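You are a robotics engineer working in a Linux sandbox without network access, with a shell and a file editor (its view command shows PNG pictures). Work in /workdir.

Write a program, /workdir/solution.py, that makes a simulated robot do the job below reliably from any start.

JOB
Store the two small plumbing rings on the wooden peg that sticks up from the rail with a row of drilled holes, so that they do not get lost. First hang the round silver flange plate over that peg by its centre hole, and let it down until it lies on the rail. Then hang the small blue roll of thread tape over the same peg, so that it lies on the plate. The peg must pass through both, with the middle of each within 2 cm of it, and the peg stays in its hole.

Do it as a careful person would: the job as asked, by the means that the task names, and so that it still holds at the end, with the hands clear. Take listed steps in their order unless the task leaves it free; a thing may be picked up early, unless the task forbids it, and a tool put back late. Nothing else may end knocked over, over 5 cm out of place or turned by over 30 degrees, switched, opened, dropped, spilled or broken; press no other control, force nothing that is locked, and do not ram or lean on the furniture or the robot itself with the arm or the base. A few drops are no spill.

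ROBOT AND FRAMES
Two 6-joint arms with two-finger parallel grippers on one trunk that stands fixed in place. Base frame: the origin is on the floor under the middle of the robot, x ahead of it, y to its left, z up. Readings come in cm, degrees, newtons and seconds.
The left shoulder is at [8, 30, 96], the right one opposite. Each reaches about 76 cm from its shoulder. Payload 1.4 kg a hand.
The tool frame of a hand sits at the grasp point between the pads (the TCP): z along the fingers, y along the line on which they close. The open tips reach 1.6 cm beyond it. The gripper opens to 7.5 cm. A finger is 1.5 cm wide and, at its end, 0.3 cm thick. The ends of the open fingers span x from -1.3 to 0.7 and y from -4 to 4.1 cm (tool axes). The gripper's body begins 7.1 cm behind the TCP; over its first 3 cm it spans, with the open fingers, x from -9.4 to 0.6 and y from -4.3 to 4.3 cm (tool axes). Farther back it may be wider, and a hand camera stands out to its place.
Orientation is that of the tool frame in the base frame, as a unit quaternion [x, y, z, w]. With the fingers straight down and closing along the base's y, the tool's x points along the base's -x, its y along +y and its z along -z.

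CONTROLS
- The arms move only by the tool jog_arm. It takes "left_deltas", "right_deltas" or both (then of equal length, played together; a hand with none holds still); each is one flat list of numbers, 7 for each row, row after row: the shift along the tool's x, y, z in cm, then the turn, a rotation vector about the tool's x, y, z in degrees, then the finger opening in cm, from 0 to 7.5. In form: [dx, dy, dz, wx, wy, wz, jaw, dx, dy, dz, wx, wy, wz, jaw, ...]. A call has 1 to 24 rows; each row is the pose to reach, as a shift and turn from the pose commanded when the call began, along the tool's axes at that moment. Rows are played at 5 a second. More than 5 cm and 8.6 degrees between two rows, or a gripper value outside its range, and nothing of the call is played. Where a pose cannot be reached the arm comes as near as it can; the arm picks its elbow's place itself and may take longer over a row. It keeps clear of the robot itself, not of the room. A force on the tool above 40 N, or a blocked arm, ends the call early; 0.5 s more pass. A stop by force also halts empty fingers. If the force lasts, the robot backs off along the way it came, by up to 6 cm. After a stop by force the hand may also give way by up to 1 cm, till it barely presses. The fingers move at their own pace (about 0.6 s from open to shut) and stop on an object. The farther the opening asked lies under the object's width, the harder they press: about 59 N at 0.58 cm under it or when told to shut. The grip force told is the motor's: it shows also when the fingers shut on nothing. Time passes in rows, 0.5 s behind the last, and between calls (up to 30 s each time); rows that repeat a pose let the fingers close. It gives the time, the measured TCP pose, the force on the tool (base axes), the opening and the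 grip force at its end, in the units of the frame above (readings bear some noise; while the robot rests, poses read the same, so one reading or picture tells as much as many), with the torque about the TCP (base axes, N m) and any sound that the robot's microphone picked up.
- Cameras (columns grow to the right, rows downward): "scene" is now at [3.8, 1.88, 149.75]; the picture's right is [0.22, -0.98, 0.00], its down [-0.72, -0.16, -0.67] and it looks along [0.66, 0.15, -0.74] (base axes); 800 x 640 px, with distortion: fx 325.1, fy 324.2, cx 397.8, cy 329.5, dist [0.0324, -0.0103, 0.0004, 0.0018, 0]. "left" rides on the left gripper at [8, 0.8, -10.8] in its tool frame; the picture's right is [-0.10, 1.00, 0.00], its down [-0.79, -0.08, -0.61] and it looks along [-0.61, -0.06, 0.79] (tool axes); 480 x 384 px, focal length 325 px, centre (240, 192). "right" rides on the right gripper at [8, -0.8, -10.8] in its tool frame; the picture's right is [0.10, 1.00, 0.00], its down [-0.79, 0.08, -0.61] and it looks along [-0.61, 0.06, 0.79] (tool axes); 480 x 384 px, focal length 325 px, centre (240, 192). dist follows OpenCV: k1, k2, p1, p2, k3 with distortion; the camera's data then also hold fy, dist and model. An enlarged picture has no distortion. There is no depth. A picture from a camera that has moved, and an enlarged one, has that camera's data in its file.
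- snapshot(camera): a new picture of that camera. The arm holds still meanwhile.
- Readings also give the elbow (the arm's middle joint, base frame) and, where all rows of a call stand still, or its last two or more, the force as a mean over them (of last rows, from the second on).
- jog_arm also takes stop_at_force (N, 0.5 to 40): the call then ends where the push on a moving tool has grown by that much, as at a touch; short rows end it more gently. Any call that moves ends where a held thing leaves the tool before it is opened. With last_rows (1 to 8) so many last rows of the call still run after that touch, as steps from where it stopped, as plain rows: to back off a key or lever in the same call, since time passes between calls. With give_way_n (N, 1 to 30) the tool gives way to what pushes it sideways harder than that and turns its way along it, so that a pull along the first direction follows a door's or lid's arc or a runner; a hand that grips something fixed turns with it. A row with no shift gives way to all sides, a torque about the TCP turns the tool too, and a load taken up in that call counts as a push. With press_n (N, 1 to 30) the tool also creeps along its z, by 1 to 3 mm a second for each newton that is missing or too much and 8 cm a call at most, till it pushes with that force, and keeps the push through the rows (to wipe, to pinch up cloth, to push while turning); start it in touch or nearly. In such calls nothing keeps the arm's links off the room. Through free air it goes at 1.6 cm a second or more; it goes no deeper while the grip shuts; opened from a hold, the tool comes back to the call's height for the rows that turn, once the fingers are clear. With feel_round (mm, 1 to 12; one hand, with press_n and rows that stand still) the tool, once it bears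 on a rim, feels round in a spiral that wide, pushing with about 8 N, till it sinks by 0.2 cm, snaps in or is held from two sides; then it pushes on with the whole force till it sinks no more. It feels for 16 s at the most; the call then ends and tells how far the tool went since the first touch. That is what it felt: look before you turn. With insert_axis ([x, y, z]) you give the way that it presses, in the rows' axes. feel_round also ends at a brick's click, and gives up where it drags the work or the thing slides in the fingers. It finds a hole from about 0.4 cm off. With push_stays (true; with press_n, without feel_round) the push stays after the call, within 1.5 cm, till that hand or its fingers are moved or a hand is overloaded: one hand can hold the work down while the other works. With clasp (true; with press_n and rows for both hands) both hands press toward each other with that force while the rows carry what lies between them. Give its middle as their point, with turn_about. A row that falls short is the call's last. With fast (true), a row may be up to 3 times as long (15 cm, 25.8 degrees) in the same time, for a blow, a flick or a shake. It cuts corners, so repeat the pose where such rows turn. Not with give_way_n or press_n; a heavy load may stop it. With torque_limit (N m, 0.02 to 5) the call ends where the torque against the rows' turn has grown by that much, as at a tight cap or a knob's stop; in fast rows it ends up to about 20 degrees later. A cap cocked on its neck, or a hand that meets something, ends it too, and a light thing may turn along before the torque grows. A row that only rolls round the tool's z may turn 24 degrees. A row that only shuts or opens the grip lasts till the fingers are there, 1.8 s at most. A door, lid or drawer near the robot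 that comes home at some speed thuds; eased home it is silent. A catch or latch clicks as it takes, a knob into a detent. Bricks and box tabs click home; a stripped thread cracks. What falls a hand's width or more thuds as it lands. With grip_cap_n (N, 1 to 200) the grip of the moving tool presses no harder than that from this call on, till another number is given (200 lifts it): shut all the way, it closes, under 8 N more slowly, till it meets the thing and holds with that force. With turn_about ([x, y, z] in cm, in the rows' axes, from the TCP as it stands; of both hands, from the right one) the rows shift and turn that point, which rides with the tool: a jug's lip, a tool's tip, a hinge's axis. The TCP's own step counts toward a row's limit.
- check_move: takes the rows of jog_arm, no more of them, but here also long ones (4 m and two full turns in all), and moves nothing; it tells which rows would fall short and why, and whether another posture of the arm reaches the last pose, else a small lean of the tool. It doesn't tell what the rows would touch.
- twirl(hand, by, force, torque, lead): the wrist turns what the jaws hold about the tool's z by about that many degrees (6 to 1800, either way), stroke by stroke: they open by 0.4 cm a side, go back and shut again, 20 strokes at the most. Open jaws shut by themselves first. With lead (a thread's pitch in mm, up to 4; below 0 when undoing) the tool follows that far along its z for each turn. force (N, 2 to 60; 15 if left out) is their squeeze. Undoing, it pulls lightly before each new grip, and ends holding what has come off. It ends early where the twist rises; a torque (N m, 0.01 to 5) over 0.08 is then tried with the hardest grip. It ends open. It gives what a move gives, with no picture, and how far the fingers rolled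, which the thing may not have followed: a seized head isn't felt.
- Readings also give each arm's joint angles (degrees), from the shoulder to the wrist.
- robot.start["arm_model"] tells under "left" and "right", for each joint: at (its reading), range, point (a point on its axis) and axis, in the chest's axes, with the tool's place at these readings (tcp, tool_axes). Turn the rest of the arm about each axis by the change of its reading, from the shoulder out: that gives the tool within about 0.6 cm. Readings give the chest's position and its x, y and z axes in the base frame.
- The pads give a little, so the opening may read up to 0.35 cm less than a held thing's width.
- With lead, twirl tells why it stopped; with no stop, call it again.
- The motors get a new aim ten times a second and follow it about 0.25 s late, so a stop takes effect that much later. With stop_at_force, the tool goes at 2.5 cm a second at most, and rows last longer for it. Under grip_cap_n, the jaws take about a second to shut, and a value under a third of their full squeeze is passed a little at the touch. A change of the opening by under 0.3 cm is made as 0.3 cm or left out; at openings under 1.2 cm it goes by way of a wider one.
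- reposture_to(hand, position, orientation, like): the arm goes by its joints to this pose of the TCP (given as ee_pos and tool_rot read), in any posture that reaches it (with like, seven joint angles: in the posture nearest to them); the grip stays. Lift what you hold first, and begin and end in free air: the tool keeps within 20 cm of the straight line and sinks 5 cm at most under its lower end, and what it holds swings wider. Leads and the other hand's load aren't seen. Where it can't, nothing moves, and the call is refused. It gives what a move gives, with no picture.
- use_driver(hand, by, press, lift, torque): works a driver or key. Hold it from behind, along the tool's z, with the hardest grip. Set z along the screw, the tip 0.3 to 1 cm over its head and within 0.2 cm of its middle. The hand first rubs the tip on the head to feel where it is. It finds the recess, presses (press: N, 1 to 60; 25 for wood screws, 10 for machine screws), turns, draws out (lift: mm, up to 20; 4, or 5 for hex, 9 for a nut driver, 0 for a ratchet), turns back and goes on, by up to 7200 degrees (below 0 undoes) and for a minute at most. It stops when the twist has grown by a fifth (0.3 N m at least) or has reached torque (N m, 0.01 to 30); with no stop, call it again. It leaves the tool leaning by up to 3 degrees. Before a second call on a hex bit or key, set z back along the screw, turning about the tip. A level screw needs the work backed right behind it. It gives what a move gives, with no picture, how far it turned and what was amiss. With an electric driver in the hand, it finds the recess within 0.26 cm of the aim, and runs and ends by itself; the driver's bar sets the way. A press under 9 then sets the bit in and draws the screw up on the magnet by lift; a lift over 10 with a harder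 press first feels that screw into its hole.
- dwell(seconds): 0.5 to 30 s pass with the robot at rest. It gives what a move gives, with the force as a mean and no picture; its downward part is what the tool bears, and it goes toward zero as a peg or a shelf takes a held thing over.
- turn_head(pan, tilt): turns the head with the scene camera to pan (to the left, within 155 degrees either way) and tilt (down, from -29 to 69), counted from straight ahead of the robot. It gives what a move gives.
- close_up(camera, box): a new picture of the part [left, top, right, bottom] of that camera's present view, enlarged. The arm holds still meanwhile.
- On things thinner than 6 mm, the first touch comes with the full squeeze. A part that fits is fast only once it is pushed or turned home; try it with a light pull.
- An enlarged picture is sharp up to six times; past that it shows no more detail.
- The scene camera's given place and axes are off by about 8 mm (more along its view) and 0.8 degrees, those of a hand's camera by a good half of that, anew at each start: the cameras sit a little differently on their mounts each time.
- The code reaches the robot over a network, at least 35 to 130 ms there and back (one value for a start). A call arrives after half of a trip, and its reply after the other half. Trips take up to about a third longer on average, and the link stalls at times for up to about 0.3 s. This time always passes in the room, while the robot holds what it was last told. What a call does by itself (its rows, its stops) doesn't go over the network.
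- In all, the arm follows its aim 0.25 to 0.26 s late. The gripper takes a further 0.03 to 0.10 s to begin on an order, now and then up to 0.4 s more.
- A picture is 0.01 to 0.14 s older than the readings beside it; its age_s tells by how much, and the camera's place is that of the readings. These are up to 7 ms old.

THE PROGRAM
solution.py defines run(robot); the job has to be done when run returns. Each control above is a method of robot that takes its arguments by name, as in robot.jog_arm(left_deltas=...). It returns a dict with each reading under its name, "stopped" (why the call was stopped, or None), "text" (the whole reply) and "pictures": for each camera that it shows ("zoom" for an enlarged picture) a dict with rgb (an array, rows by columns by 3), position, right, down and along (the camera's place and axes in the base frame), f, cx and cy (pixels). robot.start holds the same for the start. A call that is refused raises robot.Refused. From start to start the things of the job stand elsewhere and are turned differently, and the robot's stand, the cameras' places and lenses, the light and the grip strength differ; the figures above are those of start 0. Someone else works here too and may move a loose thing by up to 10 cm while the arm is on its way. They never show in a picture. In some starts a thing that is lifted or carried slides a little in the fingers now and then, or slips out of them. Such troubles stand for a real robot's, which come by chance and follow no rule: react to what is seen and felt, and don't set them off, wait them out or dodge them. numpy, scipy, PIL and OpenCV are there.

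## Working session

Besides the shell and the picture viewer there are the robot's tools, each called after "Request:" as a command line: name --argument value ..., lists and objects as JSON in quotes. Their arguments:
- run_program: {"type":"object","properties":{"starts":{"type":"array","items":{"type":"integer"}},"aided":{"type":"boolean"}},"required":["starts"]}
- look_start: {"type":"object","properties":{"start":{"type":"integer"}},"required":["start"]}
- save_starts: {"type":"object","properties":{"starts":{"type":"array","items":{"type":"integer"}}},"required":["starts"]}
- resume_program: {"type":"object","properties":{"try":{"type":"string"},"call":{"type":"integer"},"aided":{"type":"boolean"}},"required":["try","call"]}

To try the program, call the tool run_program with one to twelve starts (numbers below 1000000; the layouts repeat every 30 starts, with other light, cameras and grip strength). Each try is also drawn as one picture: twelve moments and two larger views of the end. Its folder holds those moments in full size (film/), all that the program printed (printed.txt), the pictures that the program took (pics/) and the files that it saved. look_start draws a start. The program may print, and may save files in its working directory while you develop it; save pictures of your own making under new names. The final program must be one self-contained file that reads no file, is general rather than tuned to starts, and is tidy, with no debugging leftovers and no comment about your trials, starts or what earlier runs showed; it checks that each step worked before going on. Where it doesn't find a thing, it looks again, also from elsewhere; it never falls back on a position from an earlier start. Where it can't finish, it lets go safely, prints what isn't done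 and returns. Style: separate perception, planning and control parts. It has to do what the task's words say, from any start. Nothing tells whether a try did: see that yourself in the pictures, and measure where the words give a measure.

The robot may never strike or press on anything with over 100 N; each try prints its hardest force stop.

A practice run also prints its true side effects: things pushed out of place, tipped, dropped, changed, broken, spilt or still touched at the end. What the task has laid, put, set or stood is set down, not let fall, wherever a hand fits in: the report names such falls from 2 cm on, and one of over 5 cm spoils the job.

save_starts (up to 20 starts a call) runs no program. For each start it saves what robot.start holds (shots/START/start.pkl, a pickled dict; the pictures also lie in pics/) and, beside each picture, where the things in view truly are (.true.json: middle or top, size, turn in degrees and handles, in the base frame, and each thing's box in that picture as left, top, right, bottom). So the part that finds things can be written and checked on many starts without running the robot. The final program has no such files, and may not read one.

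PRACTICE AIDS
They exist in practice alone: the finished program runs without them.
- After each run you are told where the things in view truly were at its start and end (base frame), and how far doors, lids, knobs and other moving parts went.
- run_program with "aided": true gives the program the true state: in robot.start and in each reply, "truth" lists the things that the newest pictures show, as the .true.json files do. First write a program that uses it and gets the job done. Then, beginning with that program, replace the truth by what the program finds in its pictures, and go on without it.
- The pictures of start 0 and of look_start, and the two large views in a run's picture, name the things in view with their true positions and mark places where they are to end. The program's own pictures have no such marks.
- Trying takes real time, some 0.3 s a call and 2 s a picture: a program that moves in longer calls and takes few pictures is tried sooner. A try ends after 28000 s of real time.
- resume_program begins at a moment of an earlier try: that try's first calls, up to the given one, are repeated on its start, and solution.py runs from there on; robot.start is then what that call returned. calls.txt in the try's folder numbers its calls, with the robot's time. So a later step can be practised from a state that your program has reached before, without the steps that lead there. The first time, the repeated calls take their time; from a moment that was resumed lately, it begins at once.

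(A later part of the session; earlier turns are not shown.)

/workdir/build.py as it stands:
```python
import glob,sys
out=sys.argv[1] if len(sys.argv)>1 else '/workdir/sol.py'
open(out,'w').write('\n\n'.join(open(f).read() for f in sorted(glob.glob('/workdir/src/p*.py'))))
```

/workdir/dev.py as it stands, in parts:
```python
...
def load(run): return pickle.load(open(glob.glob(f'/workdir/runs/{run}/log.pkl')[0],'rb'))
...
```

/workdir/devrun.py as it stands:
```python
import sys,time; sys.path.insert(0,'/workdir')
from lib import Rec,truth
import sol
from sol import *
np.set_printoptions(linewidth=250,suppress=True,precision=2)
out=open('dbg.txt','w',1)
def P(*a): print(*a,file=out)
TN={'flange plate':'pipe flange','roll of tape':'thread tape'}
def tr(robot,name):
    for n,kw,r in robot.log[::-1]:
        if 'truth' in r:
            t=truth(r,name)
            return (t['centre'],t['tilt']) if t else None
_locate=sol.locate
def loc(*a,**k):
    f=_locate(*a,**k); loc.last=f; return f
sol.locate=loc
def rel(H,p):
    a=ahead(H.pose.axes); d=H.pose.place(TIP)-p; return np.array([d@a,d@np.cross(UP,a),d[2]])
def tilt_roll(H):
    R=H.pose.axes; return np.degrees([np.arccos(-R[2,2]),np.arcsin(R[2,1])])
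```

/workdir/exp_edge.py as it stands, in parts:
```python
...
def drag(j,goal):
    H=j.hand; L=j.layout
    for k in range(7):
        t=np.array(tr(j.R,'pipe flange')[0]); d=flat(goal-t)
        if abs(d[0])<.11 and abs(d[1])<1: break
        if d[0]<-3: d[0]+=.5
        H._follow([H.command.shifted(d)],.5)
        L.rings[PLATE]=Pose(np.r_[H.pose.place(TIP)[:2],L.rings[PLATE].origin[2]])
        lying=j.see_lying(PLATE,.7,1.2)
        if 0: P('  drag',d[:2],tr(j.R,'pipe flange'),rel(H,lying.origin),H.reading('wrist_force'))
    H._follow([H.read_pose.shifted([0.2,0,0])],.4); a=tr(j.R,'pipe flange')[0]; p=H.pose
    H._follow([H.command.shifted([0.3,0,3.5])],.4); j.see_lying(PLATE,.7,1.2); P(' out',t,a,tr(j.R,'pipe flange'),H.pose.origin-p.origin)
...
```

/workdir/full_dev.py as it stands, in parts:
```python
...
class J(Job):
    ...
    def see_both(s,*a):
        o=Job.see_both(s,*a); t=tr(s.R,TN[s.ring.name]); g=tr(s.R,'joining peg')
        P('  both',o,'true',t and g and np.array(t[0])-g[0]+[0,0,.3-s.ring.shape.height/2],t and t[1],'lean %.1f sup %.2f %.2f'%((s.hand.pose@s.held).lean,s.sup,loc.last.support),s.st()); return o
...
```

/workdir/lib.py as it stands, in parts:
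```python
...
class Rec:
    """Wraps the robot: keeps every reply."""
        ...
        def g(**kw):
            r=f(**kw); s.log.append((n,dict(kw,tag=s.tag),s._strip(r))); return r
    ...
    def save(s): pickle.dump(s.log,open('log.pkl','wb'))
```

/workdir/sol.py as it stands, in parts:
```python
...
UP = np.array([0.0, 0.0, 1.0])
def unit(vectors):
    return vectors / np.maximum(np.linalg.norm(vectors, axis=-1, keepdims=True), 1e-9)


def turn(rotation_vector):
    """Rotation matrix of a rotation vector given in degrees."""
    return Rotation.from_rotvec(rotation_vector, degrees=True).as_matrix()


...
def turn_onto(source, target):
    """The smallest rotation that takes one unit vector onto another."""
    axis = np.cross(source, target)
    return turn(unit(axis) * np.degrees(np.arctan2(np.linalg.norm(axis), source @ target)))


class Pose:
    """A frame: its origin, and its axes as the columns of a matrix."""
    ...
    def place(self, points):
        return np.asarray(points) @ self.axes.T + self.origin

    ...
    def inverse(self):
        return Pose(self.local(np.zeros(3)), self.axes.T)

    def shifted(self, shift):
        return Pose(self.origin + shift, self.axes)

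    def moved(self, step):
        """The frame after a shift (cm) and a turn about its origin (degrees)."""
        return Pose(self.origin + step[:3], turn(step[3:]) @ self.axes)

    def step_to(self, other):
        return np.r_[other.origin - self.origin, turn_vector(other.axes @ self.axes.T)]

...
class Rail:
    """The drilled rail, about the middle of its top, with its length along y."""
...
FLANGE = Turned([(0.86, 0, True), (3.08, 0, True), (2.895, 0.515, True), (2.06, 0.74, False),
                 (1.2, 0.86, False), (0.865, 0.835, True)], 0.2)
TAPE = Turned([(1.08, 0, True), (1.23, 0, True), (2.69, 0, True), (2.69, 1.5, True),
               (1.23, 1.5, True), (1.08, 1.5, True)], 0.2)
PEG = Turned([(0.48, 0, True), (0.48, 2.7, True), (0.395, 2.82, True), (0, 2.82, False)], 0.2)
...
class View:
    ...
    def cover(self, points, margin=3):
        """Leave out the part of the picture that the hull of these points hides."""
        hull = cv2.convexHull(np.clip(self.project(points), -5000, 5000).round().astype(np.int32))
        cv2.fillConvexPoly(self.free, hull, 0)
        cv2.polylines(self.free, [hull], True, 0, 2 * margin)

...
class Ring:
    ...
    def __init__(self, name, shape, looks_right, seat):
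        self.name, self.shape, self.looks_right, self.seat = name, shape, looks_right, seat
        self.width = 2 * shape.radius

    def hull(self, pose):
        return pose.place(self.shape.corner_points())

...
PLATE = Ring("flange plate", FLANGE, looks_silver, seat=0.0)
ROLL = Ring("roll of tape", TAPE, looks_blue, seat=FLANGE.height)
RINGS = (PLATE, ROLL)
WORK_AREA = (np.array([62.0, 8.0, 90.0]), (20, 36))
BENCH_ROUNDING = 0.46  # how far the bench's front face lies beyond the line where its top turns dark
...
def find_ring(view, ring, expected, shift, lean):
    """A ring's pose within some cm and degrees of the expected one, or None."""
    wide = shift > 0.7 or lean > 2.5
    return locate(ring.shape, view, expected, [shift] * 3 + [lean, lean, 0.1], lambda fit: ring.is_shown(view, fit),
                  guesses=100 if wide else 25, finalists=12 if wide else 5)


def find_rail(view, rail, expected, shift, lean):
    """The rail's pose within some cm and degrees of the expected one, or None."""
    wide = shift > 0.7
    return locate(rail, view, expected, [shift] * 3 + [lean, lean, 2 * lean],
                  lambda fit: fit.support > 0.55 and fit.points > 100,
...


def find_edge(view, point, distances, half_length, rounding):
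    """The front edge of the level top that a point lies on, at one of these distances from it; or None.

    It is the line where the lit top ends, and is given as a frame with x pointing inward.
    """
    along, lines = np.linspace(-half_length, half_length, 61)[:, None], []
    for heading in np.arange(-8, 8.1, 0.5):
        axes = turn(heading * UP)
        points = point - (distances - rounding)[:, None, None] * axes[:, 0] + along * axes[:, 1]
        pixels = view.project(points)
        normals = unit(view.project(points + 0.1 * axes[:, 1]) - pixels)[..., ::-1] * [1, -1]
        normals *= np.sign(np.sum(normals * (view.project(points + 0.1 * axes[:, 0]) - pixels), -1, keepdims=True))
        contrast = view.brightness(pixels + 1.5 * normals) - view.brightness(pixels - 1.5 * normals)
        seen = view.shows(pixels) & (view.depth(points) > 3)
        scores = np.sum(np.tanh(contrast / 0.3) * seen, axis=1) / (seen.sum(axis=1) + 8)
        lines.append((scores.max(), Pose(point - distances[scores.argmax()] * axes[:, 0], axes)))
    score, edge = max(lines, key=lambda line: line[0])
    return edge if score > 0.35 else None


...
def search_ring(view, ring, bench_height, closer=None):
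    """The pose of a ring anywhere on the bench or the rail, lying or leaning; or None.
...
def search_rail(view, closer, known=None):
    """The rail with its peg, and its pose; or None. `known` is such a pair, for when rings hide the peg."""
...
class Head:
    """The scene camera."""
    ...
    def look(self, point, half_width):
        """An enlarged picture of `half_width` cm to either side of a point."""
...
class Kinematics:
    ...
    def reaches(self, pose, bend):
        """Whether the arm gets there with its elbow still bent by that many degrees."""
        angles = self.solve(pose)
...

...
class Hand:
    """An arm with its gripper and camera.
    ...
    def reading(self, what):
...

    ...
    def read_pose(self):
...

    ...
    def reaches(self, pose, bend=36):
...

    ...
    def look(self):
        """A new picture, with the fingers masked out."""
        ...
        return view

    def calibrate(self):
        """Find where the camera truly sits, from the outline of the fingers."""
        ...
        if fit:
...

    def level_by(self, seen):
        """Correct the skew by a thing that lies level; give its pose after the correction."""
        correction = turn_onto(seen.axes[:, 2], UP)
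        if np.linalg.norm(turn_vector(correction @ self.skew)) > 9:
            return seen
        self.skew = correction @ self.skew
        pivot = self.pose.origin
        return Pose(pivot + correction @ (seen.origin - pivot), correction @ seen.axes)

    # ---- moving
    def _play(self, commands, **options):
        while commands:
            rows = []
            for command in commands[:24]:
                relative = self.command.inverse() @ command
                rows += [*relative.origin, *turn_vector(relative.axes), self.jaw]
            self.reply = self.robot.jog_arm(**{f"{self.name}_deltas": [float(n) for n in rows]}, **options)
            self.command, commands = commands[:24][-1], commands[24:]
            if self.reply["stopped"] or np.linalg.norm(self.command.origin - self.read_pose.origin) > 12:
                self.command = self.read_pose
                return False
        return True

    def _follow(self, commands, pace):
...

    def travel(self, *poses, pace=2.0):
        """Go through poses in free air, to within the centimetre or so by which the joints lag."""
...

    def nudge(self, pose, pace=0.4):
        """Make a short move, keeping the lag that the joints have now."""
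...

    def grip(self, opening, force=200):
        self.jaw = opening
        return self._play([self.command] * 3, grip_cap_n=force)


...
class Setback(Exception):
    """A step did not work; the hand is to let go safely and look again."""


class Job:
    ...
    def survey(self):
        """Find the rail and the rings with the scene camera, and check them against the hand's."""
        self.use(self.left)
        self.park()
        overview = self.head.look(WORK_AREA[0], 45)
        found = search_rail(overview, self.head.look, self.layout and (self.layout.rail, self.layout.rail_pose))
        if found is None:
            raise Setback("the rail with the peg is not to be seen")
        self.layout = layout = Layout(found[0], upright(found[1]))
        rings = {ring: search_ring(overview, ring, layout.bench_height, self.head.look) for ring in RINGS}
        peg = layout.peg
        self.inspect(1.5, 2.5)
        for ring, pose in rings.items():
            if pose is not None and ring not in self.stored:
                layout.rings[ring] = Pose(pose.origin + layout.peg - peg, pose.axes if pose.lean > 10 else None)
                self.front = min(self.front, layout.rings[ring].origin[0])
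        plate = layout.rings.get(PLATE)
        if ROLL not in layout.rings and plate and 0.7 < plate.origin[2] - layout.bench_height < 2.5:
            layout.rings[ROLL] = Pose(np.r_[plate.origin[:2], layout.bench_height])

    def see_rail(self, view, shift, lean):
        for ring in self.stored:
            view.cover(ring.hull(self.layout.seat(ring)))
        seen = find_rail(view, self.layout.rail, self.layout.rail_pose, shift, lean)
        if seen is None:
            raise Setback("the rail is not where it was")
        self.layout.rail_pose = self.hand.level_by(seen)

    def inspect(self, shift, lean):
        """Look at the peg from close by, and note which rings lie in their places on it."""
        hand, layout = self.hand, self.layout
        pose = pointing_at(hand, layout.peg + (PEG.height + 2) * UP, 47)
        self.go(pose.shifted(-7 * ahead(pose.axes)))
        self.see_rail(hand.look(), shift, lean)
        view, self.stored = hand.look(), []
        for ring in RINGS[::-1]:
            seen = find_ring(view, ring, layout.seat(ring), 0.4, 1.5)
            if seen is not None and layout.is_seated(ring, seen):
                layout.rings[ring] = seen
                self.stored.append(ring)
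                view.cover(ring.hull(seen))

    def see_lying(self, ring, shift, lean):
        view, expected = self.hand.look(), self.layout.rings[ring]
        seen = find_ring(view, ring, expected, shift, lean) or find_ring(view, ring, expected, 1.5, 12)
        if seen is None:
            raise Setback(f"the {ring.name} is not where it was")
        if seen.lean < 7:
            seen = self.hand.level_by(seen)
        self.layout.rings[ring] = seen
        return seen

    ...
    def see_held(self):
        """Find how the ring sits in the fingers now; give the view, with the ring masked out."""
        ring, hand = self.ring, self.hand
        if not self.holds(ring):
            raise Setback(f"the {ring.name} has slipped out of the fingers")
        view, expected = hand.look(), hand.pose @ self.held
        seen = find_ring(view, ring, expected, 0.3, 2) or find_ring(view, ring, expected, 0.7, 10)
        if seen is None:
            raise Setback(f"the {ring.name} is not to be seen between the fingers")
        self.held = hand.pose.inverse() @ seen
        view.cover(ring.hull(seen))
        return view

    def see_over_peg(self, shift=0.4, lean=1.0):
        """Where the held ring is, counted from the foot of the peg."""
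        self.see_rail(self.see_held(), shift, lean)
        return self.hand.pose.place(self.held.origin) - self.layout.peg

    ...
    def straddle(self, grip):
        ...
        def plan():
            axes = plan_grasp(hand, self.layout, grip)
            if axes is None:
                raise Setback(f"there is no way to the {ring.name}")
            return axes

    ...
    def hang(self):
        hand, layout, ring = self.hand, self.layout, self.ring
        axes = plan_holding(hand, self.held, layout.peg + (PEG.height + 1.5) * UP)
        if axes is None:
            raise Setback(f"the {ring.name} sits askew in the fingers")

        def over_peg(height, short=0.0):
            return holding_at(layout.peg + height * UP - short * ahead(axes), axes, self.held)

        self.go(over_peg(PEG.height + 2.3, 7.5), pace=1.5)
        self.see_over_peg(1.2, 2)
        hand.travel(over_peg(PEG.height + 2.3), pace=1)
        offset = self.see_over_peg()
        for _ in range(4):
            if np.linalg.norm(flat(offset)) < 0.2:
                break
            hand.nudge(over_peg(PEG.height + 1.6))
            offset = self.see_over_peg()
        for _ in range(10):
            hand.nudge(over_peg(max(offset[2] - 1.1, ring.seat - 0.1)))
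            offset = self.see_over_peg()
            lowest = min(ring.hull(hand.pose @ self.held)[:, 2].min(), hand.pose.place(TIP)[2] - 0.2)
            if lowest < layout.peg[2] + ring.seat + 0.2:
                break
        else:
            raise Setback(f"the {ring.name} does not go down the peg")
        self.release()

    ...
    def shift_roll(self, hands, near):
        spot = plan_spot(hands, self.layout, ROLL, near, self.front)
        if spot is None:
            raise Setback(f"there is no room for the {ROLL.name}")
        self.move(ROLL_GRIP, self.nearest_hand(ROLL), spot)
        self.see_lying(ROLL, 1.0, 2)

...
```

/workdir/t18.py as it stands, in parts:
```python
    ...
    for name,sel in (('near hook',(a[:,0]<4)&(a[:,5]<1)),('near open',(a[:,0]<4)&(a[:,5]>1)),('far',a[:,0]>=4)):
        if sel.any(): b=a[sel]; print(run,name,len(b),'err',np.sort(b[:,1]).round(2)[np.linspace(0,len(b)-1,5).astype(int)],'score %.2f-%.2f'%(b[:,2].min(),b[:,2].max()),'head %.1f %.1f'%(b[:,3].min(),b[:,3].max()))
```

```bash
cd /workdir
cat > src/p5_plan.py <<'EOF'
# --------------------------------------------------------------------------
# Planning
# --------------------------------------------------------------------------

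TIP = np.array([0.5, 0.0, 1.6])
WIDE_OPEN = 7.5

# The plate's rim tapers upward, so fingers cannot hold it while it lies on a flat top. It is slid by its
# hole until it juts out over the bench's edge, where the fingers reach below the rim and pinch it.
INSET = 0.8          # of the plate's middle from the edge, with which it still lies firm
MAX_INSET = 1.15     # farther in, the fingers would squeeze the plate away
SAFE_INSET = 4.0     # this far in, it may be moved without an eye on the edge
SLIDE_TILT = 36      # of the tool, which lets the hand's camera see the edge well
PINCH_TILT = 43      # of the tool, which sets the front edges of the fingers upright
FINGER_FRONT = 0.87  # how far these edges then stand ahead of the fingertips
PINCH_DEPTH = 1.0    # of the fingertips below the plate
GRASP_HEIGHT = 0.45  # of the fingertips over the roll's underside


def heading_of(vector):
    return np.degrees(np.arctan2(vector[1], vector[0]))


def flat(vector):
    return vector * [1, 1, 0]


def ahead(axes):
    """The level direction in which a tilted tool points."""
    return unit(flat(axes[:, 2]))


def upright(pose):
    return Pose(pose.origin, turn_onto(pose.axes[:, 2], UP) @ pose.axes)


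def tool_axes(heading, tilt, normal=UP):
    """Fingers tilted from straight down toward a heading, closing within the plane of that normal."""
    along = turn(heading * UP) @ turn([0, -tilt, 0]) @ -UP
    across = unit(np.cross(normal, along))
    return np.column_stack([np.cross(across, along), across, along])


def tips_at(point, axes):
    """The tool's pose that puts the middle between the fingertips at a point."""
    return Pose(point - axes @ TIP, axes)


def holding_at(point, axes, held):
    """The tool's pose that puts the middle of a held ring's underside at a point."""
    return Pose(point - axes @ held.origin, axes)


def pointing_at(hand, point, tilt):
    """The pose with the fingertips at a point, and the hand in line with its shoulder."""
    return tips_at(point, tool_axes(heading_of(point - hand.kinematics.shoulder), tilt))


def least_tilt(hand, point):
    """The least tilt of the tool with which the fingertips reach a point with ease."""
    return next((tilt for tilt in range(30, 62, 2) if hand.reaches(pointing_at(hand, point, tilt), 38)), 62)


def hand_points(opening):
    """Points on the outside of the fingers, the gripper's body and the camera, in the tool's frame."""
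    points = []
    for z, far, thickness in ((1.6, -0.5, 0.25), (0.2, -1.8, 0.45), (-1.2, -3.0, 0.75), (-2.9, -4.5, 1.45),
                              (-4.3, -5.5, 2.05), (-7.1, -9.4, 2.5)):
        points += [(x, side * (opening / 2 + y), z)
                   for x in np.linspace(0.55, far, 3) for y in (0, thickness) for side in (-1, 1)]
    camera = np.array(np.meshgrid(*[(-1.5, 0, 1.5)] * 3)).reshape(3, -1).T - [0, 0, 1]
    return np.vstack([points, camera @ turn([0, -37.5, 0]).T + [8, 0, -10.8]])


class Layout:
    """Where the things are, as the hands see them."""

    def __init__(self, rail, rail_pose):
        self.rail, self.rail_pose = rail, rail_pose
        self.edge = None
        self.rings = {}

    @property
    def peg(self):
        return self.rail_pose.place(self.rail.peg_foot)

    @property
    def bench_height(self):
        return self.peg[2] - Rail.HEIGHT

    @property
    def inward(self):
        return self.edge.axes[:, 0]

    def inset(self, point):
        """How far in from the bench's front edge a point lies."""
        return self.edge.local(point)[0]

    def seat(self, ring):
        return Pose(self.peg + ring.seat * UP)

    def is_seated(self, ring, pose):
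        offset = pose.origin - self.seat(ring).origin
        return np.hypot(*offset[:2]) < 1.0 and abs(offset[2]) < 0.4 and pose.lean < 10

    def clearance(self, points, ignored):
        """The distances from points to the nearest of the rail, the peg and the rings but one."""
        def to_cylinder(shape, pose):
            local = pose.local(points)
            return np.maximum(np.linalg.norm(flat(local), axis=-1) - shape.radius, local[..., 2] - shape.height)
        local = self.rail_pose.local(points)
        gaps = [np.maximum(self.rail.low - local, local - self.rail.high).max(axis=-1), to_cylinder(PEG, Pose(self.peg))]
        gaps += [to_cylinder(ring.shape, pose) for ring, pose in self.rings.items() if ring is not ignored]
        return np.min(gaps, axis=0)

    def pinch_pose(self, point, gap, height):
        """The tool's pose before a point, with the fingers' front edges a gap short of the bench's edge."""
        back = self.inset(point) + FINGER_FRONT + gap
        return tips_at(point - back * self.inward + height * UP, tool_axes(heading_of(self.inward), PINCH_TILT))


def plan_approach(hand, layout, ring):
    """The tool's axes for going into the plate's hole or round the roll, clear of the rest; or None."""
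    lying = layout.rings[ring]
    point = lying.place(GRASP_HEIGHT * UP)
    radial = heading_of(point - hand.kinematics.shoulder)
    if ring is PLATE:
        points, wanted = hand_points(0), SLIDE_TILT
    else:
        points, wanted = hand_points(ring.opening), least_tilt(hand, layout.peg + (PEG.height + 1.5) * UP)
    options = []
    for offset in range(-45, 46, 5):
        for tilt in range(32, 51, 2):
            pose = tips_at(point, tool_axes(radial + offset, tilt, lying.axes[:, 2]))
            gap = layout.clearance(pose.place(points), ring).min()
            if gap > -0.2:
                cost = abs(offset) / 10 + abs(tilt - wanted) / 3 + 8 * abs(pose.axes[2, 1]) + 5 * max(1.3 - gap, 0)
                options.append((cost, pose))
    for _, pose in sorted(options, key=lambda option: option[0]):
        if hand.reaches(pose, 40) and hand.reaches(pose.shifted(2 * UP), 33):
            return pose.axes
    return None


def sliding_cost(layout, starts, ends):
    """The lengths of straight ways for the plate, with a surcharge where it comes close to other things."""
    starts, ends = np.broadcast_arrays(starts, ends)
    points = np.linspace(starts, ends, 20)
    points[..., 2] = layout.bench_height
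    crowding = np.maximum(FLANGE.radius + 1.2 - layout.clearance(points, PLATE), 0).mean(axis=0)
    return np.linalg.norm(ends - starts, axis=-1) * (1 + 6 * crowding)


def plan_slide(hand, taker, layout):
    """The points through which a hand slides the plate, to go on straight to the edge where `taker` pinches it."""
    start, inward, along = layout.rings[PLATE].origin, layout.inward, layout.edge.axes[:, 1]
    inset = layout.inset(start)
    detours = np.array([start + depth * inward + side * along for side in np.arange(-9, 9.1, 1.5)
                        for depth in np.arange(-9, 4.6, 1.5) if depth == side == 0 or inset + depth > SAFE_INSET])
    first_legs = sliding_cost(layout, start, detours) + 1.0 * np.any(detours != start, axis=1)
    options = []
    for side in range(-20, 21):
        gate = start + side * along + (SAFE_INSET - inset) * inward
        slot = gate + (INSET - SAFE_INSET) * inward
        costs = first_legs + sliding_cost(layout, detours, gate) + sliding_cost(layout, gate, slot) + 0.3 * abs(side)
        way = [point for point in (detours[costs.argmin()], gate) if np.any(point != start)]
        options.append((costs.min(), way, slot))
        if side == 0 and inset < SAFE_INSET + 1:
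            options.append((sliding_cost(layout, start, slot), [], slot))
    for _, way, slot in sorted(options, key=lambda option: option[0]):
        if (taker.reaches(layout.pinch_pose(slot, -4.5, 3), 32)
                and all(hand.reaches(pointing_at(hand, point, 46)) for point in way)
                and hand.reaches(pointing_at(hand, slot + 3 * inward, SLIDE_TILT + 2))):
            return way
    return None


def plan_holding(hand, held, point):
    """The tool's axes that bring a held ring to a point as level as the arm's reach allows; or None."""
    level = turn_onto((hand.pose @ held).axes[:, 2], UP) @ hand.pose.axes
    level = turn((heading_of(point - hand.kinematics.shoulder) - heading_of(level[:, 2])) * UP) @ level
    tilt = np.degrees(np.arccos(-level[2, 2]))
    pitch = max(least_tilt(hand, point), min(tilt, 54)) - tilt
    if abs(pitch) > 16 or abs(level[2, 1]) > 0.2:
        return None
    return turn(pitch * np.cross(ahead(level), UP)) @ level


def plan_spot(hands, layout, ring):
    """A free spot on the bench, close to where a ring was, at which these hands can work on it; or None."""
    def is_good(spot):
        poses = [pointing_at(hand, spot + GRASP_HEIGHT * UP, 46) for hand in hands]
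        points = np.vstack([ring.hull(Pose(spot))] + [pose.place(hand_points(WIDE_OPEN)) for pose in poses])
        return (layout.inset(spot) > SAFE_INSET + 1 and layout.clearance(points, ring).min() > 1.3
                and all(hand.reaches(pose.shifted(2 * UP), 40) for hand, pose in zip(hands, poses)))

    was = np.r_[layout.rings[ring].origin[:2], layout.bench_height]
    shifts = sorted(([x, y, 0] for x in range(-16, 17) for y in range(-20, 21)), key=np.linalg.norm)
    return next((was + shift for shift in shifts if is_good(was + shift)), None)


def plan_carry(hand, layout, goal, ring=None, held=None):
    """Poses from where the hand is to a goal: up first, but no higher than the things on the way need."""
    start, points = hand.pose, hand_points(hand.reading("opening"))
    if ring:
        points = np.vstack([points, ring.hull(held)])
    for lift in np.arange(1.5, 12, 0.5):
        raised = start.shifted(lift * UP)
        over = goal.shifted(max(raised.origin[2] - goal.origin[2], 0) * UP)
        way = [raised.moved(raised.step_to(over) * share) for share in np.linspace(0, 1, 25)]
        gaps = [layout.clearance(pose.place(points), ring).min() for pose in way]
        if min(gaps) > min(2.0, gaps[-1] - 0.1) and raised.place(TIP)[2] > layout.bench_height + 2.5:
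            break
    return raised, over, goal
EOF
python - <<'EOF'
import re
p='/workdir/src/p4_find.py'; s=open(p).read()
s=s.replace('''        self.width = 2 * shape.radius
''','''        self.width = 2 * shape.radius
        self.opening = min(self.width + 1.5, 7.5)
''')
s=s.replace('''def find_edge(view, point, distances, half_length, rounding):
    """The front edge of the level top that a point lies on, at one of these distances from it; or None.

    It is the line where the lit top ends, and is given as a frame with x pointing inward.
    """''','''def find_edge(view, point, distances, half_length):
    """The bench's front edge, at one of these distances from a point on the bench; or None.

    It is found as the line where the lit top ends, and is given as a frame with x pointing inward.
    """''')
s=s.replace("(distances - rounding)","(distances - BENCH_ROUNDING)")
open(p,'w').write(s)
p='/workdir/src/p6_arm.py'; s=open(p).read()
s=s.replace('''    def level_by(self, seen):
        """Correct the skew by a thing that lies level; give its pose after the correction."""''','''    def level_by(self, view, seen):
        """Correct the skew, and the view, by a thing that lies level; give its pose after the correction."""''')
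s=s.replace('''        self.skew = correction @ self.skew
        pivot = self.pose.origin
        return Pose(pivot + correction @ (seen.origin - pivot), correction @ seen.axes)
''','''        self.skew = correction @ self.skew
        relative, view.camera = view.camera.inverse() @ seen, self.pose @ self.mount
        return view.camera @ relative
''')
s=s.replace("self.read_pose.origin) > 12:","self.read_pose.origin) > 6:")
s=s.replace('''    def grip(self, opening, force=200):''','''    def ease(self, *shifts):
        """Stop pressing on whatever the fingers touch, and go through these shifts from where they are."""
        return self._follow([self.read_pose.shifted(shift) for shift in shifts], 0.4)

    def grip(self, opening, force=200):''')
open(p,'w').write(s)
EOF
cat > src/p7_job.py <<'EOF'
# --------------------------------------------------------------------------
# Control: the job
# --------------------------------------------------------------------------

GRIP_FORCE = 20
ROUNDS = 14


class Setback(Exception):
    """A step did not work; the hand is to let go safely and look again."""


class Job:
    def __init__(self, robot):
        self.head = Head(robot)
        self.left, self.right = Hand(robot, "left"), Hand(robot, "right")
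        self.hand = self.left
        self.layout = None
        self.stored = []              # the rings last seen in their places on the peg
        self.ring = self.held = None  # the ring in the fingers, and its pose in the tool's frame
        self.hooked = False           # whether the fingertips may be in the plate's hole

    # ---- getting about

    def go(self, goal, pace=3.0):
        way = plan_carry(self.hand, self.layout, goal, self.ring, self.held) if self.layout else [goal]
        self.hand.travel(*way, pace=pace)

    def park(self):
        rest = Pose(self.hand.home.origin + [3, 0, 12], tool_axes(0, 25))
        if np.linalg.norm(self.hand.pose.origin - rest.origin) > 3:
            self.go(rest)

    def use(self, hand):
        if hand is not self.hand:
            self.park()
            self.hand = hand
            self.park()
        if not hand.calibrated:
            hand.calibrate()

    # ---- looking

    def survey(self):
        """Find the rail, the rings and the bench's edge with the scene camera, and check them against the hand's."""
        self.park()
        self.use(self.left)
        overview = self.head.look(WORK_AREA[0], 45)
        found = search_rail(overview, self.head.look, self.layout and (self.layout.rail, self.layout.rail_pose))
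        if found is None:
            raise Setback("the rail with the peg is not to be seen")
        layout = Layout(found[0], upright(found[1]))
        edge = find_edge(overview, layout.rail_pose.origin - Rail.HEIGHT * UP, np.arange(4, 30, 0.1), 25)
        if edge is None:
            raise Setback("the bench's edge is not to be seen")
        rings = {ring: search_ring(overview, ring, layout.bench_height, self.head.look) for ring in RINGS}
        self.layout, layout.edge, peg = layout, edge, layout.peg
        self.inspect(1.5, 2.5)
        layout.edge = edge.shifted(layout.peg - peg)
        for ring, pose in rings.items():
            if pose is not None and ring not in self.stored:
                layout.rings[ring] = Pose(pose.origin + layout.peg - peg, pose.axes if pose.lean > 10 else None)

    def see_rail(self, view, shift, lean):
        for ring in self.stored:
            view.cover(ring.hull(self.layout.seat(ring)))
        seen = find_rail(view, self.layout.rail, self.layout.rail_pose, shift, lean)
        if seen is None:
            raise Setback("the rail is not where it was")
        self.layout.rail_pose = self.hand.level_by(view, seen)

    def inspect(self, shift, lean):
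        """Look at the peg from close by, and note which rings lie in their places on it."""
        hand, layout = self.hand, self.layout
        pose = pointing_at(hand, layout.peg + (PEG.height + 2) * UP, 47)
        self.go(pose.shifted(-7 * ahead(pose.axes)))
        self.see_rail(hand.look(), shift, lean)
        view, self.stored = hand.look(), []
        for ring in RINGS[::-1]:
            seen = find_ring(view, ring, layout.seat(ring), 0.4, 1.5)
            if seen is not None and layout.is_seated(ring, seen):
                layout.rings[ring] = seen
                self.stored.append(ring)
                view.cover(ring.hull(seen))

    def see_lying(self, ring, shift=0.5, lean=1.2):
        """Find a ring near where it was; give the view, with the ring masked out."""
        view, expected = self.hand.look(), self.layout.rings[ring]
        seen = find_ring(view, ring, expected, shift, lean) or find_ring(view, ring, expected, 1.5, 12)
        if seen is None:
            raise Setback(f"the {ring.name} is not where it was")
        if seen.lean < 7:
            seen = self.hand.level_by(view, seen)
        self.layout.rings[ring] = seen
        view.cover(ring.hull(seen))
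        return view

    def see_inset(self, view, play):
        """How far the plate's middle lies from the bench's edge, which is sought within some cm of where it was."""
        layout, middle = self.layout, self.layout.rings[PLATE].origin
        edge = find_edge(view, middle, layout.inset(middle) + np.arange(-play, play, 0.04), 12)
        if edge is None:
            raise Setback("the bench's edge is not where it was")
        layout.edge = edge
        return layout.inset(middle)

    def tip_offset(self, ring):
        """Where the fingertips are, counted from the middle of a lying ring's underside."""
        return self.layout.rings[ring].local(self.hand.pose.place(TIP))

    def holds(self, ring):
        return -1.0 < self.hand.reading("opening") - ring.width < 0.15

    def see_held(self):
        """Find how the ring sits in the fingers now; give the view, with the ring masked out."""
        ring, hand = self.ring, self.hand
        if not self.holds(ring):
            raise Setback(f"the {ring.name} is not between the fingers")
        view, expected = hand.look(), hand.pose @ self.held
        seen = find_ring(view, ring, expected, 0.3, 2) or find_ring(view, ring, expected, 0.7, 10)
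        if seen is None:
            raise Setback(f"the {ring.name} is not to be seen between the fingers")
        self.held = hand.pose.inverse() @ seen
        view.cover(ring.hull(seen))
        return view

    def see_over_peg(self, shift=0.4, lean=1.0):
        """Where the held ring is, counted from the foot of the peg."""
        self.see_rail(self.see_held(), shift, lean)
        return self.hand.pose.place(self.held.origin) - self.layout.peg

    # ---- coming down on a ring

    def hand_for(self, ring):
        """The left hand, unless the right one gets at a ring with far more ease."""
        left, right = (least_tilt(hand, self.layout.rings[ring].origin + UP) for hand in (self.left, self.right))
        if left <= max(right, 44) and plan_approach(self.left, self.layout, ring) is not None:
            return self.left
        return self.right

    def come_down(self, ring, opening, stages):
        """Bring the fingertips over a ring's middle, through (height, play) stages; give the tool's axes."""
        hand, rings = self.hand, self.layout.rings

        def plan():
            axes = plan_approach(hand, self.layout, ring)
            if axes is None:
                raise Setback(f"there is no way to the {ring.name}")
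            return axes

        axes = plan()
        hand.grip(opening, GRIP_FORCE)
        self.go(tips_at(rings[ring].origin + 4.5 * UP - 2 * ahead(axes), axes))
        self.see_lying(ring, 1.5, 2)
        axes = plan()
        for height, play in stages:
            for _ in range(4):
                hand.nudge(tips_at(rings[ring].place(height * UP), axes))
                self.see_lying(ring)
                miss = self.tip_offset(ring) - height * UP
                if np.linalg.norm(flat(miss)) < play and miss[2] < play + 0.3:
                    break
        if np.linalg.norm(flat(miss)) > 0.7 or miss[2] > 0.7:
            raise Setback(f"the fingers do not get to the {ring.name}")
        return axes

    # ---- sliding the plate to the edge

    def is_in_hole(self):
        offset = self.tip_offset(PLATE)
        return np.linalg.norm(flat(offset)) < 0.9 and offset[2] < 0.65

    def hook(self):
        """Put the shut fingertips into the plate's hole; give the view from there."""
        axes = self.come_down(PLATE, 0, [(2.4, 0.4), (1.3, 0.25)])
        self.hooked = True
        for _ in range(2):
            self.hand.nudge(tips_at(self.layout.rings[PLATE].place(-0.7 * UP) - 0.2 * ahead(axes), axes))
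            view = self.see_lying(PLATE)
            if self.is_in_hole():
                return view
        raise Setback(f"the fingers do not go into the hole of the {PLATE.name}")

    def tow(self, shift, axes):
        """Move the hooked fingertips by a level shift; give the view from there."""
        hand, rings = self.hand, self.layout.rings
        before = hand.pose.place(TIP)
        hand.nudge(tips_at(before + flat(shift), axes), pace=0.5)
        rings[PLATE] = rings[PLATE].shifted(hand.pose.place(TIP) - before)
        view = self.see_lying(PLATE, 0.7)
        if not self.is_in_hole():
            raise Setback(f"the fingers have lost the hole of the {PLATE.name}")
        return view

    def unhook(self):
        """The arm is taut from towing: it slackens before it lifts, lest it flick the plate off the bench."""
        inward = self.layout.inward
        self.hand.ease(0.2 * inward)
        self.hand.ease(0.3 * inward + 3.5 * UP)
        self.hooked = False

    def slide_to_edge(self):
        self.use(self.hand_for(PLATE))
        hand, layout = self.hand, self.layout
        view = self.hook()
        way = plan_slide(hand, self.left, layout)
        if way is None:
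            raise Setback(f"there is no way to the bench's edge for the {PLATE.name}")
        for point in way:
            axes = pointing_at(hand, point, max(SLIDE_TILT, least_tilt(hand, point))).axes
            for _ in range(3):
                view = self.tow(point - layout.rings[PLATE].origin, axes)
                if np.linalg.norm(flat(point - layout.rings[PLATE].origin)) < 1.2:
                    break
        rest = self.see_inset(view, 3.0) - INSET
        for _ in range(10):
            if rest < 0.2:
                break
            step = max(rest - 1.0, min(rest - 0.05, 0.6))
            rest = self.see_inset(self.tow(-step * layout.inward, hand.pose.axes), 0.8) - INSET
        self.unhook()

    # ---- taking a ring

    def close_on(self, ring):
        hand = self.hand
        hand.grip(ring.width + 0.4)
        hand.grip(ring.width - 1.6, GRIP_FORCE)
        if not self.holds(ring):
            raise Setback(f"the {ring.name} does not stay between the fingers")
        self.ring, self.held = ring, hand.pose.inverse() @ self.layout.rings[ring]

    def pinch_plate(self):
        """Take the plate where it juts out over the edge."""
        self.use(self.left)
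        hand, layout = self.hand, self.layout

        def before_plate(gap, height):
            return layout.pinch_pose(layout.rings[PLATE].origin, gap, height)

        hand.grip(WIDE_OPEN)
        self.go(before_plate(2.0, 4.0), pace=2)
        if self.see_inset(self.see_lying(PLATE, 1.5, 2), 3.0) > MAX_INSET:
            raise Setback(f"the {PLATE.name} does not jut out far enough")
        edge = layout.edge.shifted(-layout.rings[PLATE].origin)
        for gap, height, play in ((1.3, 1.0, 0.6), (0.9, -PINCH_DEPTH, 0.25), (-0.75, -PINCH_DEPTH, 0.45)):
            for _ in range(4):
                hand.nudge(before_plate(gap, height))
                self.see_lying(PLATE)
                layout.edge = edge.shifted(layout.rings[PLATE].origin)
                miss = layout.edge.local(hand.pose.place(TIP)) - layout.edge.local(before_plate(max(gap, 0), height).place(TIP))
                if miss[0] > -play and abs(miss[1]) < 0.45 and abs(miss[2]) < play:
                    break
        self.close_on(PLATE)
        hand.ease(0 * UP, 3.5 * UP, 3.5 * UP + 4.5 * layout.inward)
        self.see_held()

    def grasp_roll(self):
        self.come_down(ROLL, ROLL.opening, [(TAPE.height + 1.7, 0.45), (TAPE.height + 0.4, 0.3), (GRASP_HEIGHT, 0.25)])
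        self.close_on(ROLL)
        self.hand.nudge(self.hand.pose.shifted(2.6 * UP), pace=0.3)
        self.see_held()

    # ---- letting it down

    def room_below(self, floor):
        """How far the held ring can sink till it, or the fingers, meet a surface at that height."""
        pose = self.hand.pose
        return min(self.ring.hull(pose @ self.held)[:, 2].min(), pose.place(TIP)[2] - 0.2) - floor

    def release(self):
        hand = self.hand
        self.layout.rings[self.ring] = upright(hand.pose @ self.held)
        hand.grip(self.ring.opening)
        self.ring = None
        hand.nudge(hand.pose.shifted(3.5 * UP))

    def put_down(self, spot):
        """Carry the held ring to a spot on the bench, and let go of it there."""
        hand = self.hand
        axes = plan_holding(hand, self.held, spot + 2 * UP)
        self.go(holding_at(spot + 3.5 * UP, hand.pose.axes if axes is None else axes, self.held), pace=1.2)
        for _ in range(3):
            room = self.room_below(spot[2])
            if room < 0.3:
                break
            hand.nudge(hand.pose.shifted(-(room + 0.3) * UP))
        self.release()

    def hang(self):
        hand, layout, ring = self.hand, self.layout, self.ring
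        axes = plan_holding(hand, self.held, layout.peg + (PEG.height + 1.5) * UP)
        if axes is None:
            raise Setback(f"the {ring.name} sits askew in the fingers")

        def over_peg(height, short=0.0):
            return holding_at(layout.peg + height * UP - short * ahead(axes), axes, self.held)

        self.go(over_peg(PEG.height + 2.3, 7.5), pace=1.5)
        self.see_over_peg(1.2, 2)
        hand.travel(over_peg(PEG.height + 2.3), pace=1)
        offset = self.see_over_peg()
        for _ in range(4):
            if np.linalg.norm(flat(offset)) < 0.2:
                break
            hand.nudge(over_peg(PEG.height + 1.6))
            offset = self.see_over_peg()
        for _ in range(10):
            room = self.room_below(layout.seat(ring).origin[2])
            if room < 0.2:
                return self.release()
            hand.nudge(over_peg(offset[2] - min(1.1, room + 0.3)))
            offset = self.see_over_peg()
        raise Setback(f"the {ring.name} does not go down the peg")

    def let_go(self):
        """Set down whatever the hand still holds, and lift the fingers clear."""
        hand, layout, ring = self.hand, self.layout, self.ring
        if self.hooked:
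            self.unhook()
        if ring and self.holds(ring):
            offset = hand.pose.place(self.held.origin) - layout.peg
            spot = plan_spot([hand], layout, ring)
            if spot is None or (np.hypot(*offset[:2]) < 0.8 and offset[2] < PEG.height - 0.5):
                self.release()
            else:
                self.put_down(spot)
        self.ring = None
        hand.grip(WIDE_OPEN)

    # ---- the steps of the job

    def fetch_plate(self):
        layout = self.layout
        middle = layout.rings[PLATE].origin
        if layout.inset(middle) > MAX_INSET - 0.2 or not self.left.reaches(layout.pinch_pose(middle, 0, 0), 30):
            self.slide_to_edge()
        self.pinch_plate()

    def fetch_roll(self):
        if plan_approach(self.left, self.layout, ROLL) is None:
            spot = plan_spot([self.left, self.right], self.layout, ROLL)
            if spot is None:
                raise Setback(f"there is no room for the {ROLL.name}")
            self.use(self.right)
            self.grasp_roll()
            self.put_down(spot)
            self.use(self.left)
        self.grasp_roll()

    def work(self):
        self.survey()
        for ring, fetch in ((PLATE, self.fetch_plate), (ROLL, self.fetch_roll)):
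            if ring in self.stored:
                continue
            if ring not in self.layout.rings:
                raise Setback(f"the {ring.name} is not to be seen")
            fetch()
            self.hang()
            self.stored.append(ring)
            self.inspect(0.6, 1.5)
            if ring not in self.stored:
                raise Setback(f"the {ring.name} does not lie in its place")
EOF
python build.py
cat > devjob.py <<'EOF'
from devrun import *
import traceback
class J(Job):
    def __init__(s,robot): Job.__init__(s,robot); s.R=robot; s.V=True; s.e0=tr(robot,'pipe flange'); s.e0=s.e0 and s.e0[0][0]-7.6
    def st(s): H=s.hand; return f"{H.name[0]} t{H.reply['time']:.0f} tr{tilt_roll(H).round(0)} op{H.reading('opening')} {H.reading('gripper_force')}N el{H.reading('joint angles')[3]:.0f}"
    def tt(s): 
        o=[]
        for n in TN.values():
            t=tr(s.R,n); o.append(f"{t[0]}{t[1] or ''}" if t else '-')
        return ' '.join(o)
    def survey(s):
        s.R.tag='survey'; Job.survey(s); L=s.layout; P('survey',[(p.origin.round(1),round(p.lean),round(L.inset(p.origin),1)) for p in L.rings.values()],s.tt())
    def come_down(s,ring,*a):
        s.R.tag='down'; n=len(s.R.log)
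        try: return Job.come_down(s,ring,*a)
        finally: P(' down',ring.name[:4],(len(s.R.log)-n)//2,rel(s.hand,s.layout.rings[ring].origin),s.st())
    def hook(s):
        try: return Job.hook(s)
        finally: P(' hook',rel(s.hand,s.layout.rings[PLATE].origin))
    def tow(s,shift,axes):
        s.R.tag='tow'
        try: return Job.tow(s,shift,axes)
        finally: s.V and P('  tow',shift[:2],rel(s.hand,s.layout.rings[PLATE].origin),tilt_roll(s.hand).round(0),tr(s.R,'pipe flange'))
    def see_inset(s,*a):
        i=Job.see_inset(s,*a); t=tr(s.R,'pipe flange'); P('   inset %.2f'%i,'true',t and s.e0 and round(t[0][0]-s.e0,1),'head %.1f'%heading_of(s.layout.inward)); return i
    def see_lying(s,ring,*a):
        v=Job.see_lying(s,ring,*a)
        if s.V and s.R.tag=='pinch': P('  pinch',rel(s.hand,s.layout.rings[ring].origin),s.hand.reading('wrist_force'))
        return v
    def pinch_plate(s):
        s.R.tag='pinch'; Job.pinch_plate(s); P('pinched',rel(s.hand,s.hand.pose.place(s.held.origin)),s.st(),s.tt())
    def put_down(s,p):
        s.R.tag='put'; Job.put_down(s,p); P('put',p.round(1),s.st(),s.tt())
    def see_over_peg(s,*a):
        s.R.tag='hang'
        o=Job.see_over_peg(s,*a); t=tr(s.R,TN[s.ring.name]); g=tr(s.R,'joining peg')
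        if s.V: P('  both',o,'true',t and g and np.array(t[0])-g[0]+[0,0,.3-s.ring.shape.height/2],t and t[1],'lean %.0f'%((s.hand.pose@s.held).lean),s.st())
        return o
    def inspect(s,*a):
        s.R.tag='inspect'; Job.inspect(s,*a); 
        if s.stored: P('inspect',[(r.name[:4],s.layout.rings[r].origin-s.layout.peg) for r in s.stored])
def drive(robot,cls=J,rounds=6):
    robot=Rec(robot)
    try:
        j=cls(robot)
        for k in range(rounds):
            try: j.work(); break
            except Setback as e:
                P('SETBACK',e,j.st(),j.tt()); j.let_go()
        j.park(); P('END',j.st(),j.tt())
    finally: robot.save()
EOF
sed -i '/^_locate=sol.locate/,/^sol.locate=loc/d' devrun.py
cat > solution.py <<'EOF'
import sys; sys.path.insert(0,'/workdir')
from devjob import *
def run(robot): drive(robot)
EOF
cat > t22.py <<'EOF'
import pickle,time,json
from sol import *
np.set_printoptions(precision=1,suppress=True)
class R: pass
for st,plate in ((15,None),(15,(59,-14.8)),(15,(62,-13)),(15,(64,4)),(0,None),(0,(60,10)),(0,(50,-4)),(9,None),(9,(50,-13)),(9,(58,4)),(1,None),(3,None),(15,(54,-12)),(15,(54,0))):
    r=R(); r.start=pickle.load(open(f'shots/{st}/start.pkl','rb'))
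    T={t['name']:t for t in json.load(open(f'shots/{st}/pics/000_scene.true.json'))['things']}
    f=np.array(T['pipe flange']['centre'])-[0,0,.5]; t=np.array(T['thread tape']['centre'])-[0,0,.7]
    j=Job(r); L=j.layout=Layout(Rail(2.5),Pose(f+[10,16,3.4])); L.edge=Pose(f-[7.6,0,0])
    L.rings={PLATE:Pose(f if plate is None else np.r_[plate,90]),ROLL:Pose(t)}
    t0=time.time(); h=j.hand_for(PLATE); a=plan_approach(h,L,PLATE); w=plan_slide(h,j.left,L)
    print(st,L.rings[PLATE].origin,t,h.name,a is not None and (round(heading_of(a[:,2])),round(np.degrees(np.arccos(-a[2,2])))),w,plan_approach(j.left,L,ROLL) is not None,'%.1fs'%(time.time()-t0))
EOF
python t22.py
```

```text
15 [60. -5. 90.] [56.1 10.2 90. ] right (25, 36) [array([56.4, -3. , 90. ])] True 0.8s
15 [ 59.  -14.8  90. ] [56.1 10.2 90. ] right (16, 36) [array([56.4, -3.8, 90. ])] True 1.3s
15 [ 62. -13.  90.] [56.1 10.2 90. ] right (17, 36) [array([56.4, -3. , 90. ])] True 1.3s
15 [64.  4. 90.] [56.1 10.2 90. ] left (-24, 44) [array([56.4,  3. , 90. ])] True 2.6s
0 [55.  5. 90.] [64.5  5.8 90. ] left (-27, 36) [array([51.4,  5. , 90. ])] True 1.5s
0 [60. 10. 90.] [64.5  5.8 90. ] left (-20, 36) [array([57., 10., 90.]), array([51.4, 10. , 90. ])] True 1.7s
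0 [50. -4. 90.] [64.5  5.8 90. ] left (-38, 36) [] True 1.5s
9 [55. -5. 90.] [51.2  5.9 90. ] left (-36, 38) [array([51.4, -5. , 90. ])] True 0.5s
9 [ 50. -13.  90.] [51.2  5.9 90. ] left (-44, 40) [array([51.4, -8. , 90. ])] True 1.2s
9 [58.  4. 90.] [51.2  5.9 90. ] left (-27, 36) [array([56.5,  1. , 90. ]), array([51.4, -2. , 90. ])] True 0.5s
1 [60.  5. 90.] [57.2 12.4 90. ] left (-25, 36) [array([56.4,  5. , 90. ])] True 0.6s
3 [60.  0. 90.] [60.9  9.9 90. ] left (-29, 40) [array([56.4,  0. , 90. ])] True 1.1s
15 [ 54. -12.  90.] [56.1 10.2 90. ] left (-41, 44) [array([56.4, -3. , 90. ])] True 2.7s
15 [54.  0. 90.] [56.1 10.2 90. ] left (-32, 36) [] True 0.4s
```

```bash
cd /workdir
python - <<'EOF'
p='/workdir/src/p7_job.py'; s=open(p).read()
old=s[s.index('    def pinch_plate(self):'):s.index('    def grasp_roll(self):')]
new='''    def face_plate(self):
        """Bring the open left hand before the plate; tell whether it juts out far enough to be pinched."""
        self.use(self.left)
        self.hand.grip(WIDE_OPEN)
        self.go(self.layout.pinch_pose(self.layout.rings[PLATE].origin, 2.0, 4.0), pace=2)
        return self.see_inset(self.see_lying(PLATE, 1.5, 2), 3.0) < MAX_INSET

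    def pinch_plate(self):
        """Go down before the edge and forward till the fingers touch it, then take the plate and lift it."""
        hand, layout = self.hand, self.layout
        edge = layout.edge.shifted(-layout.rings[PLATE].origin)
        for gap, height, play in ((1.3, 1.0, 0.7), (0.9, -PINCH_DEPTH, 0.25), (-0.75, -PINCH_DEPTH, 0.45)):
            for _ in range(4):
                hand.nudge(layout.pinch_pose(layout.rings[PLATE].origin, gap, height))
                self.see_lying(PLATE)
                layout.edge = edge.shifted(layout.rings[PLATE].origin)
                goal = layout.pinch_pose(layout.rings[PLATE].origin, max(gap, 0), height)
                beyond, aside, above = (hand.pose.place(TIP) - goal.place(TIP)) @ edge.axes
                if beyond > -play and abs(aside) < 0.45 and abs(above) < play:
                    break
        self.close_on(PLATE)
        hand.ease(0 * UP, 3.5 * UP, 3.5 * UP + 4.5 * layout.inward)
        self.see_held()

'''
s=s.replace(old,new)
old=s[s.index('    def fetch_plate(self):'):s.index('    def fetch_roll(self):')]
new='''    def fetch_plate(self):
        layout = self.layout
        for _ in range(3):
            middle = layout.rings[PLATE].origin
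            if layout.inset(middle) > MAX_INSET or not self.left.reaches(layout.pinch_pose(middle, 0, 0), 30):
                self.slide_to_edge()
            if self.face_plate():
                return self.pinch_plate()
        raise Setback(f"the {PLATE.name} does not get to the bench's edge")

'''
s=s.replace(old,new)
open(p,'w').write(s)
EOF
python build.py
```

```text
(no output)
```

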